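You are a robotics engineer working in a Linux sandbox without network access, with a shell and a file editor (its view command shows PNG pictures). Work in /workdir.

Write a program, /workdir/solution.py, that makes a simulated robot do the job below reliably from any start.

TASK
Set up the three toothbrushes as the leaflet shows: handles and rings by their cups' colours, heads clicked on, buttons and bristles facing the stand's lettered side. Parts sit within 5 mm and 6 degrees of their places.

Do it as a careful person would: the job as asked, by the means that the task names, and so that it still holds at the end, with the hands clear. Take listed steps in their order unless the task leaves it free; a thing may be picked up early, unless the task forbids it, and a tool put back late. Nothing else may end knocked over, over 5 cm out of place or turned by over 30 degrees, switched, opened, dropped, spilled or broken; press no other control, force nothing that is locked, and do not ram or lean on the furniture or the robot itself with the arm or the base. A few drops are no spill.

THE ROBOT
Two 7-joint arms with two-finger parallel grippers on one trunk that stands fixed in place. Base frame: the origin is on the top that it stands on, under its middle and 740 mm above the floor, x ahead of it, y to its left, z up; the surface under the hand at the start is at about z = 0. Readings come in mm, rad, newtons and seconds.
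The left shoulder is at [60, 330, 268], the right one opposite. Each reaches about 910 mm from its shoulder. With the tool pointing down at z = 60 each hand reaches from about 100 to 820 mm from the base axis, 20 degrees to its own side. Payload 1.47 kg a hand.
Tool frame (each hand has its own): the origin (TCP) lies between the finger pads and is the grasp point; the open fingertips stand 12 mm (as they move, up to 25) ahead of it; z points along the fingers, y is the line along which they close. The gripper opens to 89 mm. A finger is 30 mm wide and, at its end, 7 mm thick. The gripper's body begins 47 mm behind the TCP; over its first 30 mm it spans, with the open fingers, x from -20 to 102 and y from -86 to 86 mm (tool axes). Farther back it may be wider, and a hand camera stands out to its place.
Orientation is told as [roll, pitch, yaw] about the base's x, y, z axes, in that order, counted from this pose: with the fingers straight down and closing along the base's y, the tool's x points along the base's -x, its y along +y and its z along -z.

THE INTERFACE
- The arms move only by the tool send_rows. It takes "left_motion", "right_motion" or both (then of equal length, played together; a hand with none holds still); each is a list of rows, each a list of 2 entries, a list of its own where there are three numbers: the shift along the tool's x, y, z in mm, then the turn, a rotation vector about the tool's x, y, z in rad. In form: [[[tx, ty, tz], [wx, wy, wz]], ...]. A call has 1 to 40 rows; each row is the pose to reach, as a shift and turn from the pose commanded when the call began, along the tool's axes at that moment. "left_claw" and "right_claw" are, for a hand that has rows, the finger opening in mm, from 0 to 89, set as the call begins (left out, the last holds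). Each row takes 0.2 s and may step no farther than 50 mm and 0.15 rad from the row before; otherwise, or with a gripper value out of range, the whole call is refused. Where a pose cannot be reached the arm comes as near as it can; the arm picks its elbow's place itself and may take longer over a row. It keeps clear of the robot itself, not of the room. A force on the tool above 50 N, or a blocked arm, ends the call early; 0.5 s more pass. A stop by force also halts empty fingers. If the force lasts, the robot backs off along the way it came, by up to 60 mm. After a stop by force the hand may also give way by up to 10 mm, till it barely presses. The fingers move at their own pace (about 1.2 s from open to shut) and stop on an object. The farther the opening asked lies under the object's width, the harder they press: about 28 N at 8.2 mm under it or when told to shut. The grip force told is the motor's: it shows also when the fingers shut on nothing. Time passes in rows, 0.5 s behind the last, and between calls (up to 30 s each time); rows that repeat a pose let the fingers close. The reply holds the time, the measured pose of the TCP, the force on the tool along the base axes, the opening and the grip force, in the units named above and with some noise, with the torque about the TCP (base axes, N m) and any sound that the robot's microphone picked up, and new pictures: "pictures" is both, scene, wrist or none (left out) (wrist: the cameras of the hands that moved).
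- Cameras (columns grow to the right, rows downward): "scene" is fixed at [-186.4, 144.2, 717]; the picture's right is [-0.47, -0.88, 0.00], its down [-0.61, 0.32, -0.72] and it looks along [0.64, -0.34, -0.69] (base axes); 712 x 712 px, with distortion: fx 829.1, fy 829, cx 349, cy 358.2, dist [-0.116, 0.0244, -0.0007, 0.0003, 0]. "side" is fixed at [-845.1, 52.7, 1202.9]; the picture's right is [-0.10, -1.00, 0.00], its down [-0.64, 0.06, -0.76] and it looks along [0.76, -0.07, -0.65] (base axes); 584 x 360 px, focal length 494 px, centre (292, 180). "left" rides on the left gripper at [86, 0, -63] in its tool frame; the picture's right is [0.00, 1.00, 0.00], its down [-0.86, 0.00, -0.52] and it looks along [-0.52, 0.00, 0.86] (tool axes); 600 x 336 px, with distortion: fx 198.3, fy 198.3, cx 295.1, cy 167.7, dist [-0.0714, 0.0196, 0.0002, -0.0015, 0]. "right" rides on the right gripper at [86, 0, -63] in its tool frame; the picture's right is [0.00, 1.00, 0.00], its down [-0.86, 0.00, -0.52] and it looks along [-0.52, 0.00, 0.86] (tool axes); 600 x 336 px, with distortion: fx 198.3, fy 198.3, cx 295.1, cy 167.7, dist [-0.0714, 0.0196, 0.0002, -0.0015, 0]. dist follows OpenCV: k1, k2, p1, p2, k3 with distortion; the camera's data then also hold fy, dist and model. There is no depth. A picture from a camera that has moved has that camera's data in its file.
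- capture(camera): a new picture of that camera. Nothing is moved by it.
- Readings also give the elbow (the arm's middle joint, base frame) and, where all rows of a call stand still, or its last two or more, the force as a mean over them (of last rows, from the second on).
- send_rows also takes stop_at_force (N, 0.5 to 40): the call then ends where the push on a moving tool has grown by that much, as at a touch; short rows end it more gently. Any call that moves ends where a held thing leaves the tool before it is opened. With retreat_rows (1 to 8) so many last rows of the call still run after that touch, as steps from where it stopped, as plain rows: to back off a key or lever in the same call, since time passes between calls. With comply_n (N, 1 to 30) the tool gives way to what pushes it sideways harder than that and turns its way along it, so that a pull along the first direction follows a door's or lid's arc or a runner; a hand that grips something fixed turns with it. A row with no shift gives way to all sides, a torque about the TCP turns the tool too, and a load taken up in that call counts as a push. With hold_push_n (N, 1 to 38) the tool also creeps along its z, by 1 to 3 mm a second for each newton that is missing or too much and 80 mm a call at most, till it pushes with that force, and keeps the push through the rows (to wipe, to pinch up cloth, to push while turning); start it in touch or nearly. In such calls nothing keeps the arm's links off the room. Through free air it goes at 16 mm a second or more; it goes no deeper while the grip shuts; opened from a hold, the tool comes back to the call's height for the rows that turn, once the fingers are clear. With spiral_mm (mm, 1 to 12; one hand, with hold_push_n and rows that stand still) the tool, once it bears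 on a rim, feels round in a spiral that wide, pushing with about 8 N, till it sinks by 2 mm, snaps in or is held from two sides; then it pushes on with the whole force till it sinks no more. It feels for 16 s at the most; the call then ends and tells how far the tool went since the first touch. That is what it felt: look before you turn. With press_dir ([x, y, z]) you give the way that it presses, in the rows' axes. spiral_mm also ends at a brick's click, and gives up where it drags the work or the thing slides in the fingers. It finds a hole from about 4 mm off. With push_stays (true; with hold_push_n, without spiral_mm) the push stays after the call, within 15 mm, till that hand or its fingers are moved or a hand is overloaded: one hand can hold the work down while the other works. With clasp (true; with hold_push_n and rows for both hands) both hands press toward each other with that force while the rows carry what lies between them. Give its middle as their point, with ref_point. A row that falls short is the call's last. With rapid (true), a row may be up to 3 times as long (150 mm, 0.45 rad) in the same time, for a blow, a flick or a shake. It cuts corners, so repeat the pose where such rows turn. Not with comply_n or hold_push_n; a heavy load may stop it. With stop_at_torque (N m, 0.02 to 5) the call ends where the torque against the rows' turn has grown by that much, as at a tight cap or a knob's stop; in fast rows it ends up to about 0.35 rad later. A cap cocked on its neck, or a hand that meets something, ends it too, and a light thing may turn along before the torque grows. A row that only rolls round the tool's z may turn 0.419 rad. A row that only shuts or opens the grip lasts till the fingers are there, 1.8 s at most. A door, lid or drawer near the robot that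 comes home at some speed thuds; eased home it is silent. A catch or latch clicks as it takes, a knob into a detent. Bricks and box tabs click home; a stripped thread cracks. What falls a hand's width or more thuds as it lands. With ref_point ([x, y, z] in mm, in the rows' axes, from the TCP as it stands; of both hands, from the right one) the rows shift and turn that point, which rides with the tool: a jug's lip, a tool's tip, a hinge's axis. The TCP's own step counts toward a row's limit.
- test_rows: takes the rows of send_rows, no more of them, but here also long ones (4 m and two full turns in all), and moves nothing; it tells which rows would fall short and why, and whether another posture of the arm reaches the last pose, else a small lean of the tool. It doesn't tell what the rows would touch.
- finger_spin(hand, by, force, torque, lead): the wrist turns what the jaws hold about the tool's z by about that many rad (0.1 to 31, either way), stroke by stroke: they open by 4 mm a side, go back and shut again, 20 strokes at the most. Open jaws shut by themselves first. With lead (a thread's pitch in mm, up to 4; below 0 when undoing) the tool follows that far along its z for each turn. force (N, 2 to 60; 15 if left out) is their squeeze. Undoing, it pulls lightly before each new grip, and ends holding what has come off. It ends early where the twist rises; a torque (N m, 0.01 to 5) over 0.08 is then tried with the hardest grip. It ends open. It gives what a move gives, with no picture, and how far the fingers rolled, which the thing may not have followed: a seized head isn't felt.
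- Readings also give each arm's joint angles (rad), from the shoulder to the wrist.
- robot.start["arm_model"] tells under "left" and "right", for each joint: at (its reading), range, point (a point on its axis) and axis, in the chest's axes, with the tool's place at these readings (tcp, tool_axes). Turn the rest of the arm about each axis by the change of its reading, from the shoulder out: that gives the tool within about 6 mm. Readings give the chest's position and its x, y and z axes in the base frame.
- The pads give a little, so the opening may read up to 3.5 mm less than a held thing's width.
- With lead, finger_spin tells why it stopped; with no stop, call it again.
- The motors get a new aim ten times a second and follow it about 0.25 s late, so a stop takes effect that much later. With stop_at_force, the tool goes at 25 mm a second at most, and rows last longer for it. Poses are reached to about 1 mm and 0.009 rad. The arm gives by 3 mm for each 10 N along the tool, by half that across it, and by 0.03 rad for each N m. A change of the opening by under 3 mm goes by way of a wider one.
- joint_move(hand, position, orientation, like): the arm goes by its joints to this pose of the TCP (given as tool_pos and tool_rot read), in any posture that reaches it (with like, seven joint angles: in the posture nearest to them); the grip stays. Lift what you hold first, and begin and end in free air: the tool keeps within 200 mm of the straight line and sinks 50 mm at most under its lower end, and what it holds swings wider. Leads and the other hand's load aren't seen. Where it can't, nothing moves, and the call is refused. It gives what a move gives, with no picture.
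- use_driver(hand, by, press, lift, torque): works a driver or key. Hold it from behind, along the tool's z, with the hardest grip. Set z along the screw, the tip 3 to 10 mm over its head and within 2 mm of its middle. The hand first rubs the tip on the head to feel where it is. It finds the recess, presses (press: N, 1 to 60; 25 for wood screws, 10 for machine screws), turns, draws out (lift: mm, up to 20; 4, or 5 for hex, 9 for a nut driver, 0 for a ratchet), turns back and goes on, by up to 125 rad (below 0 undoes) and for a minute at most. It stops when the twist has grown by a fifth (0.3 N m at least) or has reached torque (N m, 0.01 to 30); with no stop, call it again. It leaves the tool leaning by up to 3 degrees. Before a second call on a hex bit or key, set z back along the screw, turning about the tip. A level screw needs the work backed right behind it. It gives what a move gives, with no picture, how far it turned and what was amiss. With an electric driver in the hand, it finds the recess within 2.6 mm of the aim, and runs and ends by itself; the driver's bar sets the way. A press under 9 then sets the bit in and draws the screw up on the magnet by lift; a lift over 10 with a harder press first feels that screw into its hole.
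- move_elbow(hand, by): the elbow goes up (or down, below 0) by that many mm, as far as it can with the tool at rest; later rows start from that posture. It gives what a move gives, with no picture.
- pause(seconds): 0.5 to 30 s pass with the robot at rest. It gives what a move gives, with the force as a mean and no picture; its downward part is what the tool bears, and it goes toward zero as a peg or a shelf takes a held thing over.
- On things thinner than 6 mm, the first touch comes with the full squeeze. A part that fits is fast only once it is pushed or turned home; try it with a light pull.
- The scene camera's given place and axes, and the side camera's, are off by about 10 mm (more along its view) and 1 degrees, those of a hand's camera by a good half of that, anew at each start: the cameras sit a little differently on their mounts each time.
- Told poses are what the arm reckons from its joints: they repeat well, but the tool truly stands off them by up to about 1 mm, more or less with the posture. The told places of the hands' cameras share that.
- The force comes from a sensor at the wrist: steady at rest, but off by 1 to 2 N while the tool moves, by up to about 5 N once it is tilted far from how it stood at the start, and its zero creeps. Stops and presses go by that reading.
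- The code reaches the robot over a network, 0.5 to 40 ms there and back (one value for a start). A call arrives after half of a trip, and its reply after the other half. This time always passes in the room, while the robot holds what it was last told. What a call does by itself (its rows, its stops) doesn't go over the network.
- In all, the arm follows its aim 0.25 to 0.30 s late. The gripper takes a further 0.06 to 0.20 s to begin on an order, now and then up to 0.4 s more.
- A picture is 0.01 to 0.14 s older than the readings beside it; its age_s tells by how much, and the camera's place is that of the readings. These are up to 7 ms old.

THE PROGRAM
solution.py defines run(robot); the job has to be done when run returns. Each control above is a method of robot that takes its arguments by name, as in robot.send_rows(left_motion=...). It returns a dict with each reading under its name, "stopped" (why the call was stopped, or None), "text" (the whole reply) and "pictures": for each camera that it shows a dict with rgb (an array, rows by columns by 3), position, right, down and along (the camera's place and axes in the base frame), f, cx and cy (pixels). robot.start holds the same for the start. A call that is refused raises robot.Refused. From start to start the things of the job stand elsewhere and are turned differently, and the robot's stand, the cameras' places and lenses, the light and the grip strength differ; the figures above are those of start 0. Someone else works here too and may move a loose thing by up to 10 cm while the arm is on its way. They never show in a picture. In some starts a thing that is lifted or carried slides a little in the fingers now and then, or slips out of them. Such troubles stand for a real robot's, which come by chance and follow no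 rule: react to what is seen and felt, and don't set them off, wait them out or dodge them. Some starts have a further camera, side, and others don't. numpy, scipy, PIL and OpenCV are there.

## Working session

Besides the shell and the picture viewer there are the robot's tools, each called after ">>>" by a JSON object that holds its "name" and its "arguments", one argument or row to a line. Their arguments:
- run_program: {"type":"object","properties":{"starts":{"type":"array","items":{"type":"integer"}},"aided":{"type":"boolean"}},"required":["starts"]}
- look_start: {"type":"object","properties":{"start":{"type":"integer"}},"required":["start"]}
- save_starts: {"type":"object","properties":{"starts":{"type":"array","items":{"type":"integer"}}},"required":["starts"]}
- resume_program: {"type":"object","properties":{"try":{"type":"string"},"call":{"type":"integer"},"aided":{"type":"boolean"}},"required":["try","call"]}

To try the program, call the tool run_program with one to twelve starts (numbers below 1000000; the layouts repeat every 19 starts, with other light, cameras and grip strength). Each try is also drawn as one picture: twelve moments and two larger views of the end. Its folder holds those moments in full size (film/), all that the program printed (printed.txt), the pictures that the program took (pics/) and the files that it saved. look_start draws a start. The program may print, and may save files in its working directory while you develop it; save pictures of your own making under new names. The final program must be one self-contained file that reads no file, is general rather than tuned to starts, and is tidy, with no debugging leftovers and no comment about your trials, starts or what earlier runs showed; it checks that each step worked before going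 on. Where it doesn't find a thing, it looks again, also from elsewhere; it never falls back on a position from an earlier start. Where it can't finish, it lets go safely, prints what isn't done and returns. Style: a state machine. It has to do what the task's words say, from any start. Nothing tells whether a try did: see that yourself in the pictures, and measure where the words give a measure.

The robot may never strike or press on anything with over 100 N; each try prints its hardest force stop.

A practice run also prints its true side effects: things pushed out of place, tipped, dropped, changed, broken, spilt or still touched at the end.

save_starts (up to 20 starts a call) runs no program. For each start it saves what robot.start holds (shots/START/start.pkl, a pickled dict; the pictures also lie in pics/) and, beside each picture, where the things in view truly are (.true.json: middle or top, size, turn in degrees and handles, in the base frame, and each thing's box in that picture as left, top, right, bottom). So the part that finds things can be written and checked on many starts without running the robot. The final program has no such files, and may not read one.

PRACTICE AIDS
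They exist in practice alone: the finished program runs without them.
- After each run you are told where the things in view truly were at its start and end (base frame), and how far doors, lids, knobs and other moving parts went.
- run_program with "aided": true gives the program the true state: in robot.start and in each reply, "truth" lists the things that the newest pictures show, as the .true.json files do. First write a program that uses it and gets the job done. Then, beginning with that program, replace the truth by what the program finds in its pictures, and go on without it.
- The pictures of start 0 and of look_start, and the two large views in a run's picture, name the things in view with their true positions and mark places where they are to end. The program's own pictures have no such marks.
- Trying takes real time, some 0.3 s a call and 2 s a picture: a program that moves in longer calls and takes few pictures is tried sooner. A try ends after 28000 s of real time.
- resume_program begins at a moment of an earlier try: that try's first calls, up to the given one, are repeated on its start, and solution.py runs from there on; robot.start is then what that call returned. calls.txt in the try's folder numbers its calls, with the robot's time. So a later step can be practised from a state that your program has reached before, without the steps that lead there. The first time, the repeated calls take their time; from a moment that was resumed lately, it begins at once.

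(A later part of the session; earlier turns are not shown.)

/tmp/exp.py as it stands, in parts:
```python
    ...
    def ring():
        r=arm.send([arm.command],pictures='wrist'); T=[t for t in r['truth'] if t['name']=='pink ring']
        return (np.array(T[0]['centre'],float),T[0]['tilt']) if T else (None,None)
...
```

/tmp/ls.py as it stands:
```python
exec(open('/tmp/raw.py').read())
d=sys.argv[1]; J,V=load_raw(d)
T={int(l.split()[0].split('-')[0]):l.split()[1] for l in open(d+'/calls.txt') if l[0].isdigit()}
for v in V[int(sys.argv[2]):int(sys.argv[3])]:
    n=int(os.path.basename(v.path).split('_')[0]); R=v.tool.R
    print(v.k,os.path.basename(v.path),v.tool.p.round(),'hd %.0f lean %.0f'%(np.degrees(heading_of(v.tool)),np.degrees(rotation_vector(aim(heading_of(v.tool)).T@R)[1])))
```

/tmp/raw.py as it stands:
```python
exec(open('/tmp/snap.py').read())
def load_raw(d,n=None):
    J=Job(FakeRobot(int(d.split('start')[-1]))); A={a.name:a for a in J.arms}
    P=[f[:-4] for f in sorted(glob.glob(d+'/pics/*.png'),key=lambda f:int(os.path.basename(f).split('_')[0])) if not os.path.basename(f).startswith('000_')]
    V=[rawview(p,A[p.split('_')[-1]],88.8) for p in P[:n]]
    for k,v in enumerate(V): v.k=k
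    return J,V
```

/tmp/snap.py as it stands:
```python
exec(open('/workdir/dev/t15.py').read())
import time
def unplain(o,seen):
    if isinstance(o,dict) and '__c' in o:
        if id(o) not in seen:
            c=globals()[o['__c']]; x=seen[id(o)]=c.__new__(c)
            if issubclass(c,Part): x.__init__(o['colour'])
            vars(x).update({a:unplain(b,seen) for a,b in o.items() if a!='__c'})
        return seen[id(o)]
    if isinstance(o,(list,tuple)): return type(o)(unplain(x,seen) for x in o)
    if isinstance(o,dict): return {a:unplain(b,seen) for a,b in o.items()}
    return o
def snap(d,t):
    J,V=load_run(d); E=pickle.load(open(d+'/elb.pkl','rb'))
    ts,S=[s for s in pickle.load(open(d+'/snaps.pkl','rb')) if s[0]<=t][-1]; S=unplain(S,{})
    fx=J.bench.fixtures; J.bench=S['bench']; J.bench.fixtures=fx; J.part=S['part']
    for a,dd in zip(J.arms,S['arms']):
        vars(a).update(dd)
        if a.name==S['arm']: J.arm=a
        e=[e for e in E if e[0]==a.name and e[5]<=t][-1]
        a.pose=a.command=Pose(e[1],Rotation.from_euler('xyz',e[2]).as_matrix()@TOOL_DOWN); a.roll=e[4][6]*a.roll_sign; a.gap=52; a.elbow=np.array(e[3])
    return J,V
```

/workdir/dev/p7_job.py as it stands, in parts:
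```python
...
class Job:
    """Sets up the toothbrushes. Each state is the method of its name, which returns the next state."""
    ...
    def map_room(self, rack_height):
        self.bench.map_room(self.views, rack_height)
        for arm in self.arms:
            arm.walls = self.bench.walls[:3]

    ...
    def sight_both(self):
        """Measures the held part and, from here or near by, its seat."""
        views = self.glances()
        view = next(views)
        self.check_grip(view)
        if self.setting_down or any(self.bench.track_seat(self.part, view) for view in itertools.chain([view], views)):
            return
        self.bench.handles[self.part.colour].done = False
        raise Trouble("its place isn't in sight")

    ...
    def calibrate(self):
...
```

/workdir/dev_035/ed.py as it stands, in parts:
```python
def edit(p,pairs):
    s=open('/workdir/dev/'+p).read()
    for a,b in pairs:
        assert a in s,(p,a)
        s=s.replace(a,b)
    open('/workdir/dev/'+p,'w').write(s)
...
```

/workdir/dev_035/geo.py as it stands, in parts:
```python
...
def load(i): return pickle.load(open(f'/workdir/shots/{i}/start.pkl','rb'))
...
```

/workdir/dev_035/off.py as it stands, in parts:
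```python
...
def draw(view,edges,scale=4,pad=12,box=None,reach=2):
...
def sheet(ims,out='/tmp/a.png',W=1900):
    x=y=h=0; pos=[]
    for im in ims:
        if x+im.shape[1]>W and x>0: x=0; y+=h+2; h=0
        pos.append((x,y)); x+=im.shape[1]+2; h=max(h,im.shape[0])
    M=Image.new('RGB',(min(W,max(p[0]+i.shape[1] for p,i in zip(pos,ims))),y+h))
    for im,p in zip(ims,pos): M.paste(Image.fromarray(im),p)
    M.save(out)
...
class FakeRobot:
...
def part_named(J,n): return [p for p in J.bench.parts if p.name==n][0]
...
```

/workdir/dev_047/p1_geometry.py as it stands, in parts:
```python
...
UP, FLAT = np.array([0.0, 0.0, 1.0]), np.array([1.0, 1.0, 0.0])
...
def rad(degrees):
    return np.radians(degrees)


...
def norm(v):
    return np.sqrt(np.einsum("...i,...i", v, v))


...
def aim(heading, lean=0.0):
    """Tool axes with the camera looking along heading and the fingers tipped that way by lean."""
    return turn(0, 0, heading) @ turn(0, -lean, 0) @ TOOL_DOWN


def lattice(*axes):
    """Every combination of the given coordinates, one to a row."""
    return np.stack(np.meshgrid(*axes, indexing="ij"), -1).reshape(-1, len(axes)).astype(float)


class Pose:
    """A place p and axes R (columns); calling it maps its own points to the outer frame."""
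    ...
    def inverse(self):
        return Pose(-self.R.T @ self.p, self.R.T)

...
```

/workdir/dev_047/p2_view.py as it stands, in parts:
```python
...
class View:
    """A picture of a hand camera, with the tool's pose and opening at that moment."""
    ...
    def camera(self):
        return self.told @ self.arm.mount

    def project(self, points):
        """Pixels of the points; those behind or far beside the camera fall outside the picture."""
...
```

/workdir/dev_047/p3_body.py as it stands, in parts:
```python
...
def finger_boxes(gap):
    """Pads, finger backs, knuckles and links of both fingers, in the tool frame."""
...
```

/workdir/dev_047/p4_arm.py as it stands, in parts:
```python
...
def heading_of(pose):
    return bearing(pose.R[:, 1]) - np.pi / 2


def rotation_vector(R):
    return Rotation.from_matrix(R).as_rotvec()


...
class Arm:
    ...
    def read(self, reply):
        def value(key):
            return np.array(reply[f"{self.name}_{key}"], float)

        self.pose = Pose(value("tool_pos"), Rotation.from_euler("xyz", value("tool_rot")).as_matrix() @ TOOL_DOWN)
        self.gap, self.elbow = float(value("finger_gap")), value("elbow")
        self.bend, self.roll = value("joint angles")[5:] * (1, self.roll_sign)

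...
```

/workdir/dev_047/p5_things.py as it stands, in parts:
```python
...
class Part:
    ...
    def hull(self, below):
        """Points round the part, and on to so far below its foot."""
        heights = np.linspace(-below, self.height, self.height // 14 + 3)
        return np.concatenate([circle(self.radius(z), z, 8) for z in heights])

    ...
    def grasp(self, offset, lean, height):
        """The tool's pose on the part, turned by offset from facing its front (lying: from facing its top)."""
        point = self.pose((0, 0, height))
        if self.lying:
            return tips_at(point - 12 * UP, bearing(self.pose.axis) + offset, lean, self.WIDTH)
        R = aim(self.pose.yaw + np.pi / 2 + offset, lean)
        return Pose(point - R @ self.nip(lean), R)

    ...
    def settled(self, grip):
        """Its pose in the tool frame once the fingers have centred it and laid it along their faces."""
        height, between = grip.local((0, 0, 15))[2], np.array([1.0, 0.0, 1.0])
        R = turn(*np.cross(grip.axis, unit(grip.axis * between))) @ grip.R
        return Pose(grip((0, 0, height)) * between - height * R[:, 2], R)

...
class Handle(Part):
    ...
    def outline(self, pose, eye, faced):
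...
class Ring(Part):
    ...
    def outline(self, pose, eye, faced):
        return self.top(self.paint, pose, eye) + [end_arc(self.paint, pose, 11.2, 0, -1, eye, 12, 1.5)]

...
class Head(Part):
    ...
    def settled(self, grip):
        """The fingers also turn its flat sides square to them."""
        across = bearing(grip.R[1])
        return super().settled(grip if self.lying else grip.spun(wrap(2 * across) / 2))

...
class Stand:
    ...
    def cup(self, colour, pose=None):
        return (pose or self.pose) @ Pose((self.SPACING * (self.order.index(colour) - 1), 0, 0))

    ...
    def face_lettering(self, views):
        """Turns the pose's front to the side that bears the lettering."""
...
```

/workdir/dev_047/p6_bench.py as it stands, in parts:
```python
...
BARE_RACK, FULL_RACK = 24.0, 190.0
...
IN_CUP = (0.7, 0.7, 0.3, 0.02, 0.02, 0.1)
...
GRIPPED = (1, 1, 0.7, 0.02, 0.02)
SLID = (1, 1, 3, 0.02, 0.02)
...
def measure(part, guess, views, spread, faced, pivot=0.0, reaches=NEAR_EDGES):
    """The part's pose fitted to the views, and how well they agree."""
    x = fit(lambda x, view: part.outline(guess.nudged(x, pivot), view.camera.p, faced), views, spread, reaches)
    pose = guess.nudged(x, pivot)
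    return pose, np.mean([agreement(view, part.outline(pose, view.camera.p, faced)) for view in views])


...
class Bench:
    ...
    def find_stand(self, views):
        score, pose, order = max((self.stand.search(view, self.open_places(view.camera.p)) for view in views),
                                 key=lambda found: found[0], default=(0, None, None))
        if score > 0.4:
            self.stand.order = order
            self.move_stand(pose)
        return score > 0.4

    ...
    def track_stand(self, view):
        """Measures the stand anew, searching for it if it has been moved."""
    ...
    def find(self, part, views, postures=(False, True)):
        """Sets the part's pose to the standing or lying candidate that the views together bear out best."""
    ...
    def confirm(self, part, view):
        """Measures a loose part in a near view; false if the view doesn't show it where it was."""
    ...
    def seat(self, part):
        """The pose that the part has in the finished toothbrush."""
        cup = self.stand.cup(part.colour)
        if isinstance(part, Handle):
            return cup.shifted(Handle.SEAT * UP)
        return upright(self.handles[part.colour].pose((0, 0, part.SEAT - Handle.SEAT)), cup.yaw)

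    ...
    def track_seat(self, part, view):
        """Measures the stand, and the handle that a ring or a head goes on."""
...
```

```bash
cd /workdir; python3 /tmp/ls.py runs/047_start202 0 15; python3 /tmp/ls.py runs/047_start207 0 15; sed -n '/^def fit/,/^def agreement/p' dev/p2_view.py; sed -n '/^class View/,/def paint/p' dev/p2_view.py; sed -n '/def open_area/,/def share/p' dev/p2_view.py;  sed -n '/^def find_edges/,/^def fit/p' dev/p2_view.py
```

```text
0 003_left [462. -26. 336.] hd 24 lean -0
1 009_left [463. -26. 335.] hd -221 lean -0
2 015_left [462. -27. 336.] hd -107 lean -0
3 018_right [ 376. -493.  335.] hd 38 lean 0
4 024_right [ 376. -493.  335.] hd -207 lean 0
5 030_right [ 376. -493.  334.] hd -93 lean -0
6 038_right [ 462. -200.  140.] hd -48 lean -0
7 044_right [ 463. -201.  140.] hd -162 lean -0
8 050_right [ 463. -201.  140.] hd 83 lean 0
9 054_right [ 463. -201.  280.] hd 83 lean 0
10 066_left [ 410. -132.  140.] hd -118 lean 0
11 072_left [ 410. -133.  140.] hd -233 lean -0
12 078_left [ 410. -133.  141.] hd 13 lean -0
13 081_left [ 410. -133.  281.] hd 13 lean -0
14 087_left [321. -39. 200.] hd 44 lean 0
0 003_left [384. -74. 336.] hd 14 lean -0
1 009_left [385. -74. 335.] hd -231 lean -0
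2 015_left [385. -73. 336.] hd -117 lean 0
3 018_right [ 270. -414.  335.] hd 43 lean -0
4 024_right [ 271. -414.  334.] hd -202 lean 0
5 034_right [ 271. -414.  334.] hd -88 lean 0
6 041_left [ 245. -153.  141.] hd -135 lean 0
7 047_left [ 245. -153.  141.] hd -249 lean 0
8 053_left [ 245. -153.  141.] hd -4 lean -0
9 057_left [ 245. -153.  281.] hd -4 lean -0
10 077_right [ 262. -122.  140.] hd -20 lean -0
11 086_right [ 263. -121.  140.] hd -134 lean 0
12 094_right [ 263. -122.  140.] hd -249 lean -0
13 098_right [ 263. -121.  279.] hd -249 lean -0
14 116_right [212.  65. 200.] hd 25 lean -0
def fit(outline, views, spread, reaches=NEAR_EDGES):
    """The parameters x, near 0 within spread, that lay outline(x, view) on the views' edges."""
    spread = np.array(spread, float)
    x = np.zeros(len(spread))
    for reach in reaches:
        found = [find_edges(view, outline(x, view), reach) for view in views]
        target, normal, weight = (np.concatenate(column) for column in zip(*found))

        def misses(at):
            pixels = [view.project(np.concatenate([e.points for e in outline(at, view)])) for view in views]
            return np.sum((np.concatenate(pixels) - target) * normal, 1)

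        miss = misses(x)
        slopes = np.column_stack([(misses(x + step) - miss) * 100 for step in np.diag(spread / 100)])
        for scale in (reach / 2, reach / 4, reach / 5):
            trust = np.nan_to_num(weight) / (1 + (miss / scale) ** 2)
            step = np.linalg.solve(slopes.T * trust @ slopes + np.eye(len(x)), -slopes.T * trust @ miss - x / spread)
            x, miss = x + step * spread, miss + slopes @ step
    return x


def best_apart(scores, places, least, apart, most):
    """Indices of the best scores over least whose places lie apart from each other."""
    scores, chosen = np.nan_to_num(scores, nan=-1.0), []
    while len(chosen) < most and len(scores) and scores.max() > least:
        chosen.append(np.argmax(scores))
        scores = np.where(norm(places - places[chosen[-1]]) < apart, -1.0, scores)
    return chosen
class View:
    """A picture of a hand camera, with the tool's pose and opening at that moment."""

    def __init__(self, picture, arm):
        self.arm, self.tool, self.gap = arm, arm.pose, arm.gap
        axes = np.column_stack([picture[k] for k in ("right", "down", "along")])
        self.told = Pose(picture["position"], Rotation.from_matrix(axes).as_matrix())
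        self.focal = np.array([picture["f"], picture.get("fy", picture["f"])], float)
        self.centre = np.array([picture["cx"], picture["cy"]], float)
        self.dist = np.array(picture.get("dist", np.zeros(5)), float)
        rgb = cv2.GaussianBlur(picture["rgb"].astype(np.float32), (0, 0), 0.6)
        # Colours are balanced on the bench's top, which is what looks blue beside the palest things.
        pale = rgb.min(2) * (rgb.max(2) < 250)
        red, green, blue = (rgb / np.median(rgb[pale >= np.percentile(pale, 97)], axis=0)).transpose(2, 0, 1)
        bench = (blue > 1.2 * red) & (blue > 1.03 * green) & (green > red) & (rgb[..., 1] > 45)
        if bench.mean() > 0.05:
            arm.balance = BENCH_RGB / np.median(rgb[bench], axis=0)
        self.rgb = rgb * arm.balance.astype(np.float32)
        self.hsv = cv2.cvtColor(self.rgb, cv2.COLOR_RGB2HSV)

    @property
    def camera(self):
        return self.told @ self.arm.mount

    def project(self, points):
        """Pixels of the points; those behind or far beside the camera fall outside the picture."""
        q = self.camera.local(points)
        x, y = np.moveaxis(np.clip(q[..., :2] / np.maximum(q[..., 2:], 1e-3), -3, 3), -1, 0)
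        k1, k2, p1, p2, k3 = self.dist
        r2 = x * x + y * y
        gain = 1 + r2 * (k1 + r2 * (k2 + r2 * k3))
        uv = np.stack([x * gain + 2 * p1 * x * y + p2 * (r2 + 2 * x * x),
                       y * gain + 2 * p2 * x * y + p1 * (r2 + 2 * y * y)], -1)
        return np.where(q[..., 2:] > 1, uv * self.focal + self.centre, -1e3)

    def rays(self, pixels):
        matrix = np.array([[self.focal[0], 0, self.centre[0]], [0, self.focal[1], self.centre[1]], [0, 0, 1]])
        xy = cv2.undistortPoints(pixels[:, None].astype(float), matrix, self.dist)[:, 0] if len(pixels) else pixels
        return unit(np.column_stack([xy, np.ones(len(xy))]) @ self.camera.R.T)

    def channel(self, name):
        if name == "white":
            return 2 * self.rgb.min(2) - self.rgb.max(2)
        return 400 * (self.rgb @ np.array(CHANNELS[name], np.float32)) / (self.rgb.sum(2) + 60)

    def paint(self, name):
    def open_area(self):
        """1 where the hand's own fingers don't hide the scene."""
        area = np.ones(self.rgb.shape[:2], np.float32)
        for low, high in finger_boxes(self.gap):
            corners = self.project(self.tool(lattice(*zip(low, high))))
            cv2.fillConvexPoly(area, cv2.convexHull(np.round(corners).astype(np.int32)), 0)
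        return area if self.arm.calibrated else cv2.erode(area, np.ones((31, 31)))

    def share(self, paint, points):
def find_edges(view, edges, reach):
    """For each edge point: the picture's edge near it, its normal, and a weight (0 for none, nan if hidden)."""
    steps = np.arange(-reach - 1, reach + 1.01, 0.5)
    middles = steps[2:-2]
    area, channels, found = view.open_area(), {}, []
    for edge in edges:
        if edge.channel not in channels:
            channels[edge.channel] = view.channel(edge.channel)
        pixels = view.project(edge.points)
        normal = unit(np.gradient(pixels, axis=0))[:, ::-1] * (1, -1)
        normal *= np.sign(np.sum(normal * (pixels - view.project(edge.beside)), 1))[:, None]
        values = sample(channels[edge.channel], pixels[:, None] + normal[:, None] * steps[:, None])
        fall = (values[:, :-4] + values[:, 1:-3] - values[:, 3:-1] - values[:, 4:]) / 3
        best = np.argmax(fall * (1 - 0.4 * (middles / reach) ** 2), 1)
        inner = np.clip(best, 1, len(middles) - 2)
        before, peak, after = (fall[np.arange(len(best)), inner + k] for k in (-1, 0, 1))
        shift = middles[inner] + 0.25 * np.clip((after - before) / np.maximum(2 * peak - before - after, 1e-3), -2, 2)
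        weight = np.where((best == inner) & (peak > 4), np.minimum(peak / 15, 1), 0)
        shown = edge.valid & (sample(area, pixels + normal) > 0.9) & (sample(area, pixels) > 0.9)
        found.append((pixels + normal * shift[:, None], normal, np.where(shown, weight, np.nan)))
    return [np.concatenate(column) for column in zip(*found)]


def agreement(view, edges):
    """The share of the unhidden edge points that lie on an edge of the picture."""
    target, _, weight = find_edges(view, edges, 2.5)
    near = norm(target - view.project(np.concatenate([edge.points for edge in edges]))) < 1.6
    shown = np.isfinite(weight)
    return np.sum(near & (np.nan_to_num(weight) > 0)) / max(shown.sum(), 0.25 * len(shown))


def fit(outline, views, spread, reaches=NEAR_EDGES):
```

```bash
cd /workdir; cat > /tmp/h.py <<'EOF'
exec(open('/tmp/raw.py').read())
def setup(d,groups):
    J,V=load_raw(d); b=J.bench
    J.views=V[:6]; J.map_room(FULL_RACK); b.find_stand(J.views)
    for n,g in enumerate(groups):
        vs=V[g:g+4]; print(b.calibrate(vs[0].arm,vs,n>0),vs[0].arm.mount.p)
    b.stand.face_lettering([v for v in V[:14]])
    return J,V
ims=[]
for d,kp,ks in (('runs/047_start202',32,(33,34,35,36)),('runs/047_start207',48,(49,50))):
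    J,V=setup(d,(6,10)); b=J.bench; ring=b.rings['yellow']; h=b.handles['yellow']
    for x in b.handles.values(): x.pose=b.seat(x); x.at_seat=True
    v=V[kp]; v.gap=42; b.find(ring,[v],[False]); b.confirm(ring,v); print('ring',ring.pose.p)
    off=heading_of(v.tool)-ring.pose.yaw-np.pi/2
    grip=ring.settled(ring.grasp(off,rad(36),1.0).inverse()@ring.pose); ring.held=True
    for k in ks:
        v=V[k]; v.gap=22.4; held=v.tool@grip
        fits=[measure(ring,held,[v],(*GRIPPED,.05),0,1)]+[measure(ring,held,[v],(*SLID,.05),0,1)]
        print(k,[(round(float(a),2),(p.p-held.p).round(1)) for p,a in fits])
        s0=b.stand.pose.p; print('  stand',b.track_stand(v),b.stand.pose.p-s0)
        p,a=measure(h,h.pose,[v],IN_CUP,True); print('  handle',round(a,2),p((0,0,146))-b.seat(h)((0,0,146)),'ring over seat',held.p-b.seat(h).p); h.pose=p
        ims.append(draw(v,ring.outline(held,v.camera.p,False),scale=4,box=(265,170,335,250)));ims.append(draw(v,h.outline(p,v.camera.p,True),scale=4,box=(265,170,335,250)))
sheet(ims,W=1720)
EOF
python3 /tmp/h.py
```

```text
True [  2.54   1.57 -12.23]
True [-4.26  0.08 -0.47]
ring [ 186.96 -230.58    0.01]
33 [(0.21, array([ 0.1,  0.3, -0.1])), (0.27, array([0.4, 2. , 0.6]))]
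  stand True [0.65 0.25 0.  ]
  handle 0.65 [ 0.36  5.58 -0.08] ring over seat [ -3.47 -24.28 199.84]
34 [(0.36, array([ 0.3,  0.3, -0.1])), (0.45, array([0.4, 1.2, 0.3]))]
  stand True [0.27 0.11 0.  ]
  handle 0.65 [ 2.19 10.12 -0.3 ] ring over seat [ -2.99 -18.91 199.04]
35 [(0.37, array([ 0.4, -0.3,  0.1])), (0.41, array([ 0.5, -0.7, -0.2]))]
  stand True [-0.21  0.02 -0.  ]
  handle 0.72 [ 1.44  6.5  -0.09] ring over seat [ -1.49 -14.15 199.48]
36 [(0.4, array([ 0.2,  0.2, -0. ])), (0.4, array([0.3, 0.5, 0.2]))]
  stand True [ 0.29 -0.34  0.  ]
  handle 0.71 [ 1.65  7.78 -0.15] ring over seat [ -2.34 -16.92 199.81]
True [-3.06  4.22  0.79]
True [ 3.13  0.35 -7.16]
ring [ 208.96 -325.19    0.02]
49 [(0.35, array([-0.4, -0.8, -0.1])), (0.32, array([ 0.5, -1. ,  0.3]))]
  stand True [ 1.33  0.94 -0.  ]
  handle 0.6 [ 0.71 -5.46 -0.08] ring over seat [-16.41  18.2  199.04]
50 [(0.35, array([-0.2,  0.1,  0.1])), (0.33, array([-0.4,  0.2, -0.1]))]
  stand True [ 0.19 -0.24  0.  ]
  handle 0.59 [ 0.55 -5.   -0.07] ring over seat [-13.89  11.67 198.71]
```

View /tmp/a.png

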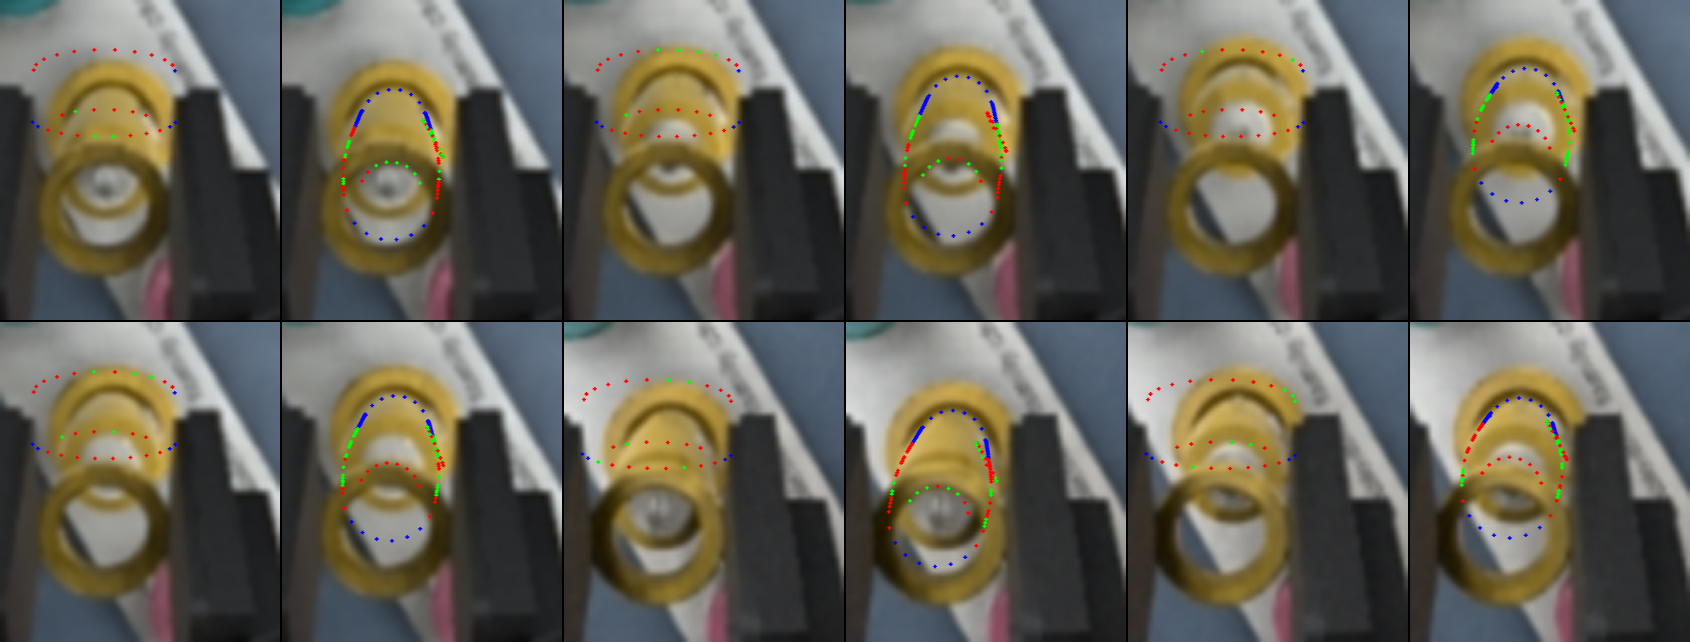

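```bash
cd /workdir; cat > /tmp/e.py <<'EOF'
exec(open('/workdir/dev/ed.py').read())
edit('p2_view.py',[("""        self.arm, self.tool, self.gap = arm, arm.pose, arm.gap
""","""        self.arm, self.tool, self.gap = arm, arm.pose, arm.gap
        self.load = None      # points round a held part that is in the way, in the tool frame
"""),("""        \"\"\"1 where the hand's own fingers don't hide the scene.\"\"\"
        area = np.ones(self.rgb.shape[:2], np.float32)
        for low, high in finger_boxes(self.gap):
            corners = self.project(self.tool(lattice(*zip(low, high))))
            cv2.fillConvexPoly(area, cv2.convexHull(np.round(corners).astype(np.int32)), 0)
""","""        \"\"\"1 where the hand's own fingers, and what they hold, don't hide the scene.\"\"\"
        def outline(points):
            return cv2.convexHull(np.round(self.project(self.tool(points))).astype(np.int32))

        area = np.ones(self.rgb.shape[:2], np.float32)
        if self.load is not None:
            area = cv2.erode(cv2.fillConvexPoly(area, outline(self.load), 0), np.ones((7, 7)))
        for low, high in finger_boxes(self.gap):
            cv2.fillConvexPoly(area, outline(lattice(*zip(low, high))), 0)
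""")])
edit('p7_job.py',[("""        if self.setting_down or any(self.bench.track_seat(self.part, view) for view in itertools.chain([view], views)):
            return
        self.bench.handles""","""        for view in itertools.chain([view], views):
            view.load = self.arm.grip(self.part.hull(0))
            if self.setting_down or self.bench.track_seat(self.part, view):
                return
        self.bench.handles""")])
EOF
python3 /tmp/e.py; sed -n '/^def restore/,/^def part_named/p' dev/off.py; grep -n -A8 'def setview' dev/*.py | head -20
cat > /tmp/h2.py <<'EOF'
exec(open('/tmp/snap.py').read())
import collections
R=collections.defaultdict(list)
for d in sorted(glob.glob('runs/03[256]_start*')+glob.glob('runs/041_start*')):
    try: LOG=pickle.load(open(d+'/log.pkl','rb'))
    except Exception: continue
    J=Job(FakeRobot(int(d.split('start')[-1]))); arms={a.name:a for a in J.arms}; b=J.bench
    P=[f[:-4] for f in sorted(glob.glob(d+'/pics/*.png'),key=lambda f:int(os.path.basename(f).split('_')[0])) if not os.path.basename(f).startswith('000_')]
    for k,l in enumerate(LOG):
        if l['state']!='place' or not l['grip'] or not l['truth']: continue
        part=part_named(J,l['part']); held=Pose(*l['tool'])@Pose(*l['grip'])
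        st=Pose(*l['stand'][:2]); b.stand.pose=st; b.stand.order=l['stand'][2]
        if norm((b.stand.cup(part.colour).p-held.p)*FLAT)>15: continue
        a=arms[l['arm']]; c=json.load(open(P[k]+'.json')); c['rgb']=cv2.imread(P[k]+'.png')[:,:,::-1].copy()
        a.pose=a.command=Pose(*l['tool']); a.gap=l['gap']; a.mount=Pose(*l['mount']); a.calibrated=True
        v=View(c,a); h=b.handles[part.colour]; lean=round(np.degrees(rotation_vector(aim(heading_of(v.tool)).T@v.tool.R)[1])/12)*12
        res=[]
        for mask in (0,1):
            b.stand.pose=st
            for x in b.handles.values():
                x.pose=Pose(*l['parts'][x.name]) if x.name in l['parts'] else None; x.at_seat=bool(x.pose and norm((x.pose.p-b.stand.cup(x.colour).p)*FLAT)<5); x.ringed=isinstance(part,Head)
            v.load=Pose(*l['grip'])(part.hull(0)) if mask else None
            if part is not h and not h.at_seat: break
            ok=b.track_seat(part,v)
            if part is h: T=[t for t in l['truth'] if 'stand' in t['name']]; e=b.stand.pose((0,-6,0))
            else: T=[t for t in l['truth'] if t['name']==part.colour+' toothbrush handle']; e=h.pose((0,0,83))
            res.append((ok,norm((e-T[0]['centre'])*FLAT) if T else np.nan,e if part is h else h.pose((0,0,150))))
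        if len(res)==2:
            R[type(part).__name__,lean].append((res[0][0],res[1][0],res[0][1],res[1][1],norm(res[0][2]-res[1][2])))
            if res[0][0]!=res[1][0] or norm(res[0][2]-res[1][2])>1.5: print(d,k,part.name,lean,np.array(R[type(part).__name__,lean][-1]))
for k in sorted(R):
    A=np.array(R[k],float); print(k,len(A),'ok',A[:,:2].sum(0),'mean',np.nanmean(A[:,2:],0),'max',np.nanmax(A[:,2:],0))
EOF
time python3 /tmp/h2.py; sed -i 's/rad(36),1.0/rad(-36),1.0/; s/        s0=b.stand.pose.p;/        v.load=grip(ring.hull(0)); s0=b.stand.pose.p;/' /tmp/h.py; python3 /tmp/h.py
```

```text
def restore(J,v):
    l=v.log; b=J.bench
    if l['stand']: b.stand.pose=Pose(*l['stand'][:2]); b.stand.order=l['stand'][2]
    for p in b.parts: p.pose=Pose(*l['parts'][p.name]) if p.name in l['parts'] else None
def part_named(J,n): return [p for p in J.bench.parts if p.name==n][0]
dev/off.py:65:def setview(v): v.arm.mount=Pose(*v.log['mount']); v.arm.calibrated=v.log['cal']; return v
dev/off.py-66-def table(i):
dev/off.py-67-    T={t['name']:np.array(t['centre'],float)*(1,1,0) for t in truth(i)}
dev/off.py-68-    return upright(T['pink toothbrush handle'],bearing(T['teal toothbrush handle']-T['yellow toothbrush handle'])-np.pi/2)
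dev/off.py-69-def startview(i,k):
dev/off.py-70-    c=pickle.load(open(f'/workdir/shots/{i}/start.pkl','rb'))['pictures'][k]; a=FakeArm(); a.pose=Pose(); a.gap=0; return View(c,a)
dev/off.py-71-def scatter(x,y,c,title,W=620,H=400):
dev/off.py-72-    im=np.full((H,W,3),255,np.uint8); x0,x1,y0,y1=x.min(),x.max(),y.min(),y.max()
dev/off.py-73-    X=lambda v:int(45+(v-x0)/(x1-x0+1e-9)*(W-60)); Y=lambda v:int(H-25-(v-y0)/(y1-y0+1e-9)*(H-50))
True [  2.54   1.57 -12.23]
True [-4.26  0.08 -0.47]
ring [ 186.96 -230.58    0.01]
33 [(0.83, array([ 0.2, -0.3, -0.1])), (0.88, array([ 0.4, -0.1, -1.3]))]
  stand True [0.68 0.25 0.  ]
  handle 0.69 [ 3.72 -9.86 -0.33] ring over seat [ -0.6   -0.9  182.84]
34 [(0.96, array([ 0.1, -0.3, -0.1])), (1.0, array([ 0.4, -0.1, -1.3]))]
  stand True [0.31 0.08 0.  ]
  handle 0.62 [  3.28 -13.63  -0.6 ] ring over seat [  0.08   4.5  182.07]
35 [(0.88, array([ 0.2, -0.3, -0.1])), (0.92, array([ 0.5,  0.1, -2.1]))]
  stand True [-0.29  0.06  0.  ]
  handle 0.49 [  5.22 -14.51  -0.73] ring over seat [  1.64   9.04 182.29]
36 [(0.91, array([ 0.2, -0.3, -0.1])), (1.0, array([ 0.4, -0. , -1.7]))]
  stand True [ 0.32 -0.32  0.  ]
  handle 0.4 [  4.8  -12.75  -0.56] ring over seat [  0.83   6.31 182.71]
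True [-3.06  4.22  0.79]
True [ 3.13  0.35 -7.16]
ring [ 208.96 -325.19    0.02]
49 [(0.78, array([-0.9,  1. , -0.2])), (0.8, array([-0.5,  0.7, -2.9]))]
  stand True [ 1.32  0.91 -0.  ]
  handle 0.72 [-7.66 -0.39 -0.17] ring over seat [ -1.24   0.12 182.12]
50 [(0.91, array([-1. ,  0.7, -0.2])), (0.92, array([-0.5,  0.5, -3. ]))]
  stand True [ 0.22 -0.23  0.  ]
  handle 0.44 [-10.76  -0.19  -0.34] ring over seat [  1.37  -6.16 181.6 ]Traceback (most recent call last):
  File "/tmp/h2.py", line 24, in <module>
    ok=b.track_seat(part,v)
  File "<string>", line 324, in track_seat
  File "<string>", line 199, in track_stand
  File "<string>", line 176, in find_stand
  File "<string>", line 176, in <genexpr>
  File "<string>", line 352, in search
  File "<string>", line 93, in painted
  File "<string>", line 84, in allowed
AttributeError: 'NoneType' object has no attribute 'distance'

real	0m21.682s
user	0m21.603s
sys	0m0.148s
```

```bash
cd /workdir && cmp solution.py dev/solution_047.py && echo same && wc -l solution.py && ls dev dev_047 && for f in dev_047/p*.py; do cmp $f dev/$(basename $f); done; ls runs | tail -15
```

```text
same
2047 solution.py
dev:
build.py
ed.py
geo.py
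lay.py
lib0.py
m1.py
m2.py
m3.py
m4.py
m5.py
m6.py
m7.py
mk.sh
mont.py
off.py
p1_geometry.py
p2_view.py
p3_body.py
p4_arm.py
p5_things.py
p6_bench.py
p7_job.py
pics.py
plate.sh
shim.py
solution_033.py
solution_047.py
sum.sh
t1.py
t10.py
t11.py
t12.py
t13.py
t14.py
t15.py
t16.py
t2.py
t3.py
t4.py
t5.py
t6.py
t7.py
t8.py
t9.py
x1.py
x2.py
x3.py
x4.py
yawerr.py
yaws.py

dev_047:
p1_geometry.py
p2_view.py
p3_body.py
p4_arm.py
p5_things.py
p6_bench.py
p7_job.py
pics.py
shim.py
dev_047/p2_view.py dev/p2_view.py differ: byte 1154, line 23
dev_047/p7_job.py dev/p7_job.py differ: byte 17192, line 320
044_start2
045_start2
046_start2
047_start200
047_start201
047_start202
047_start203
047_start204
047_start205
047_start206
047_start207
047_start208
047_start209
047_start210
047_start211
```

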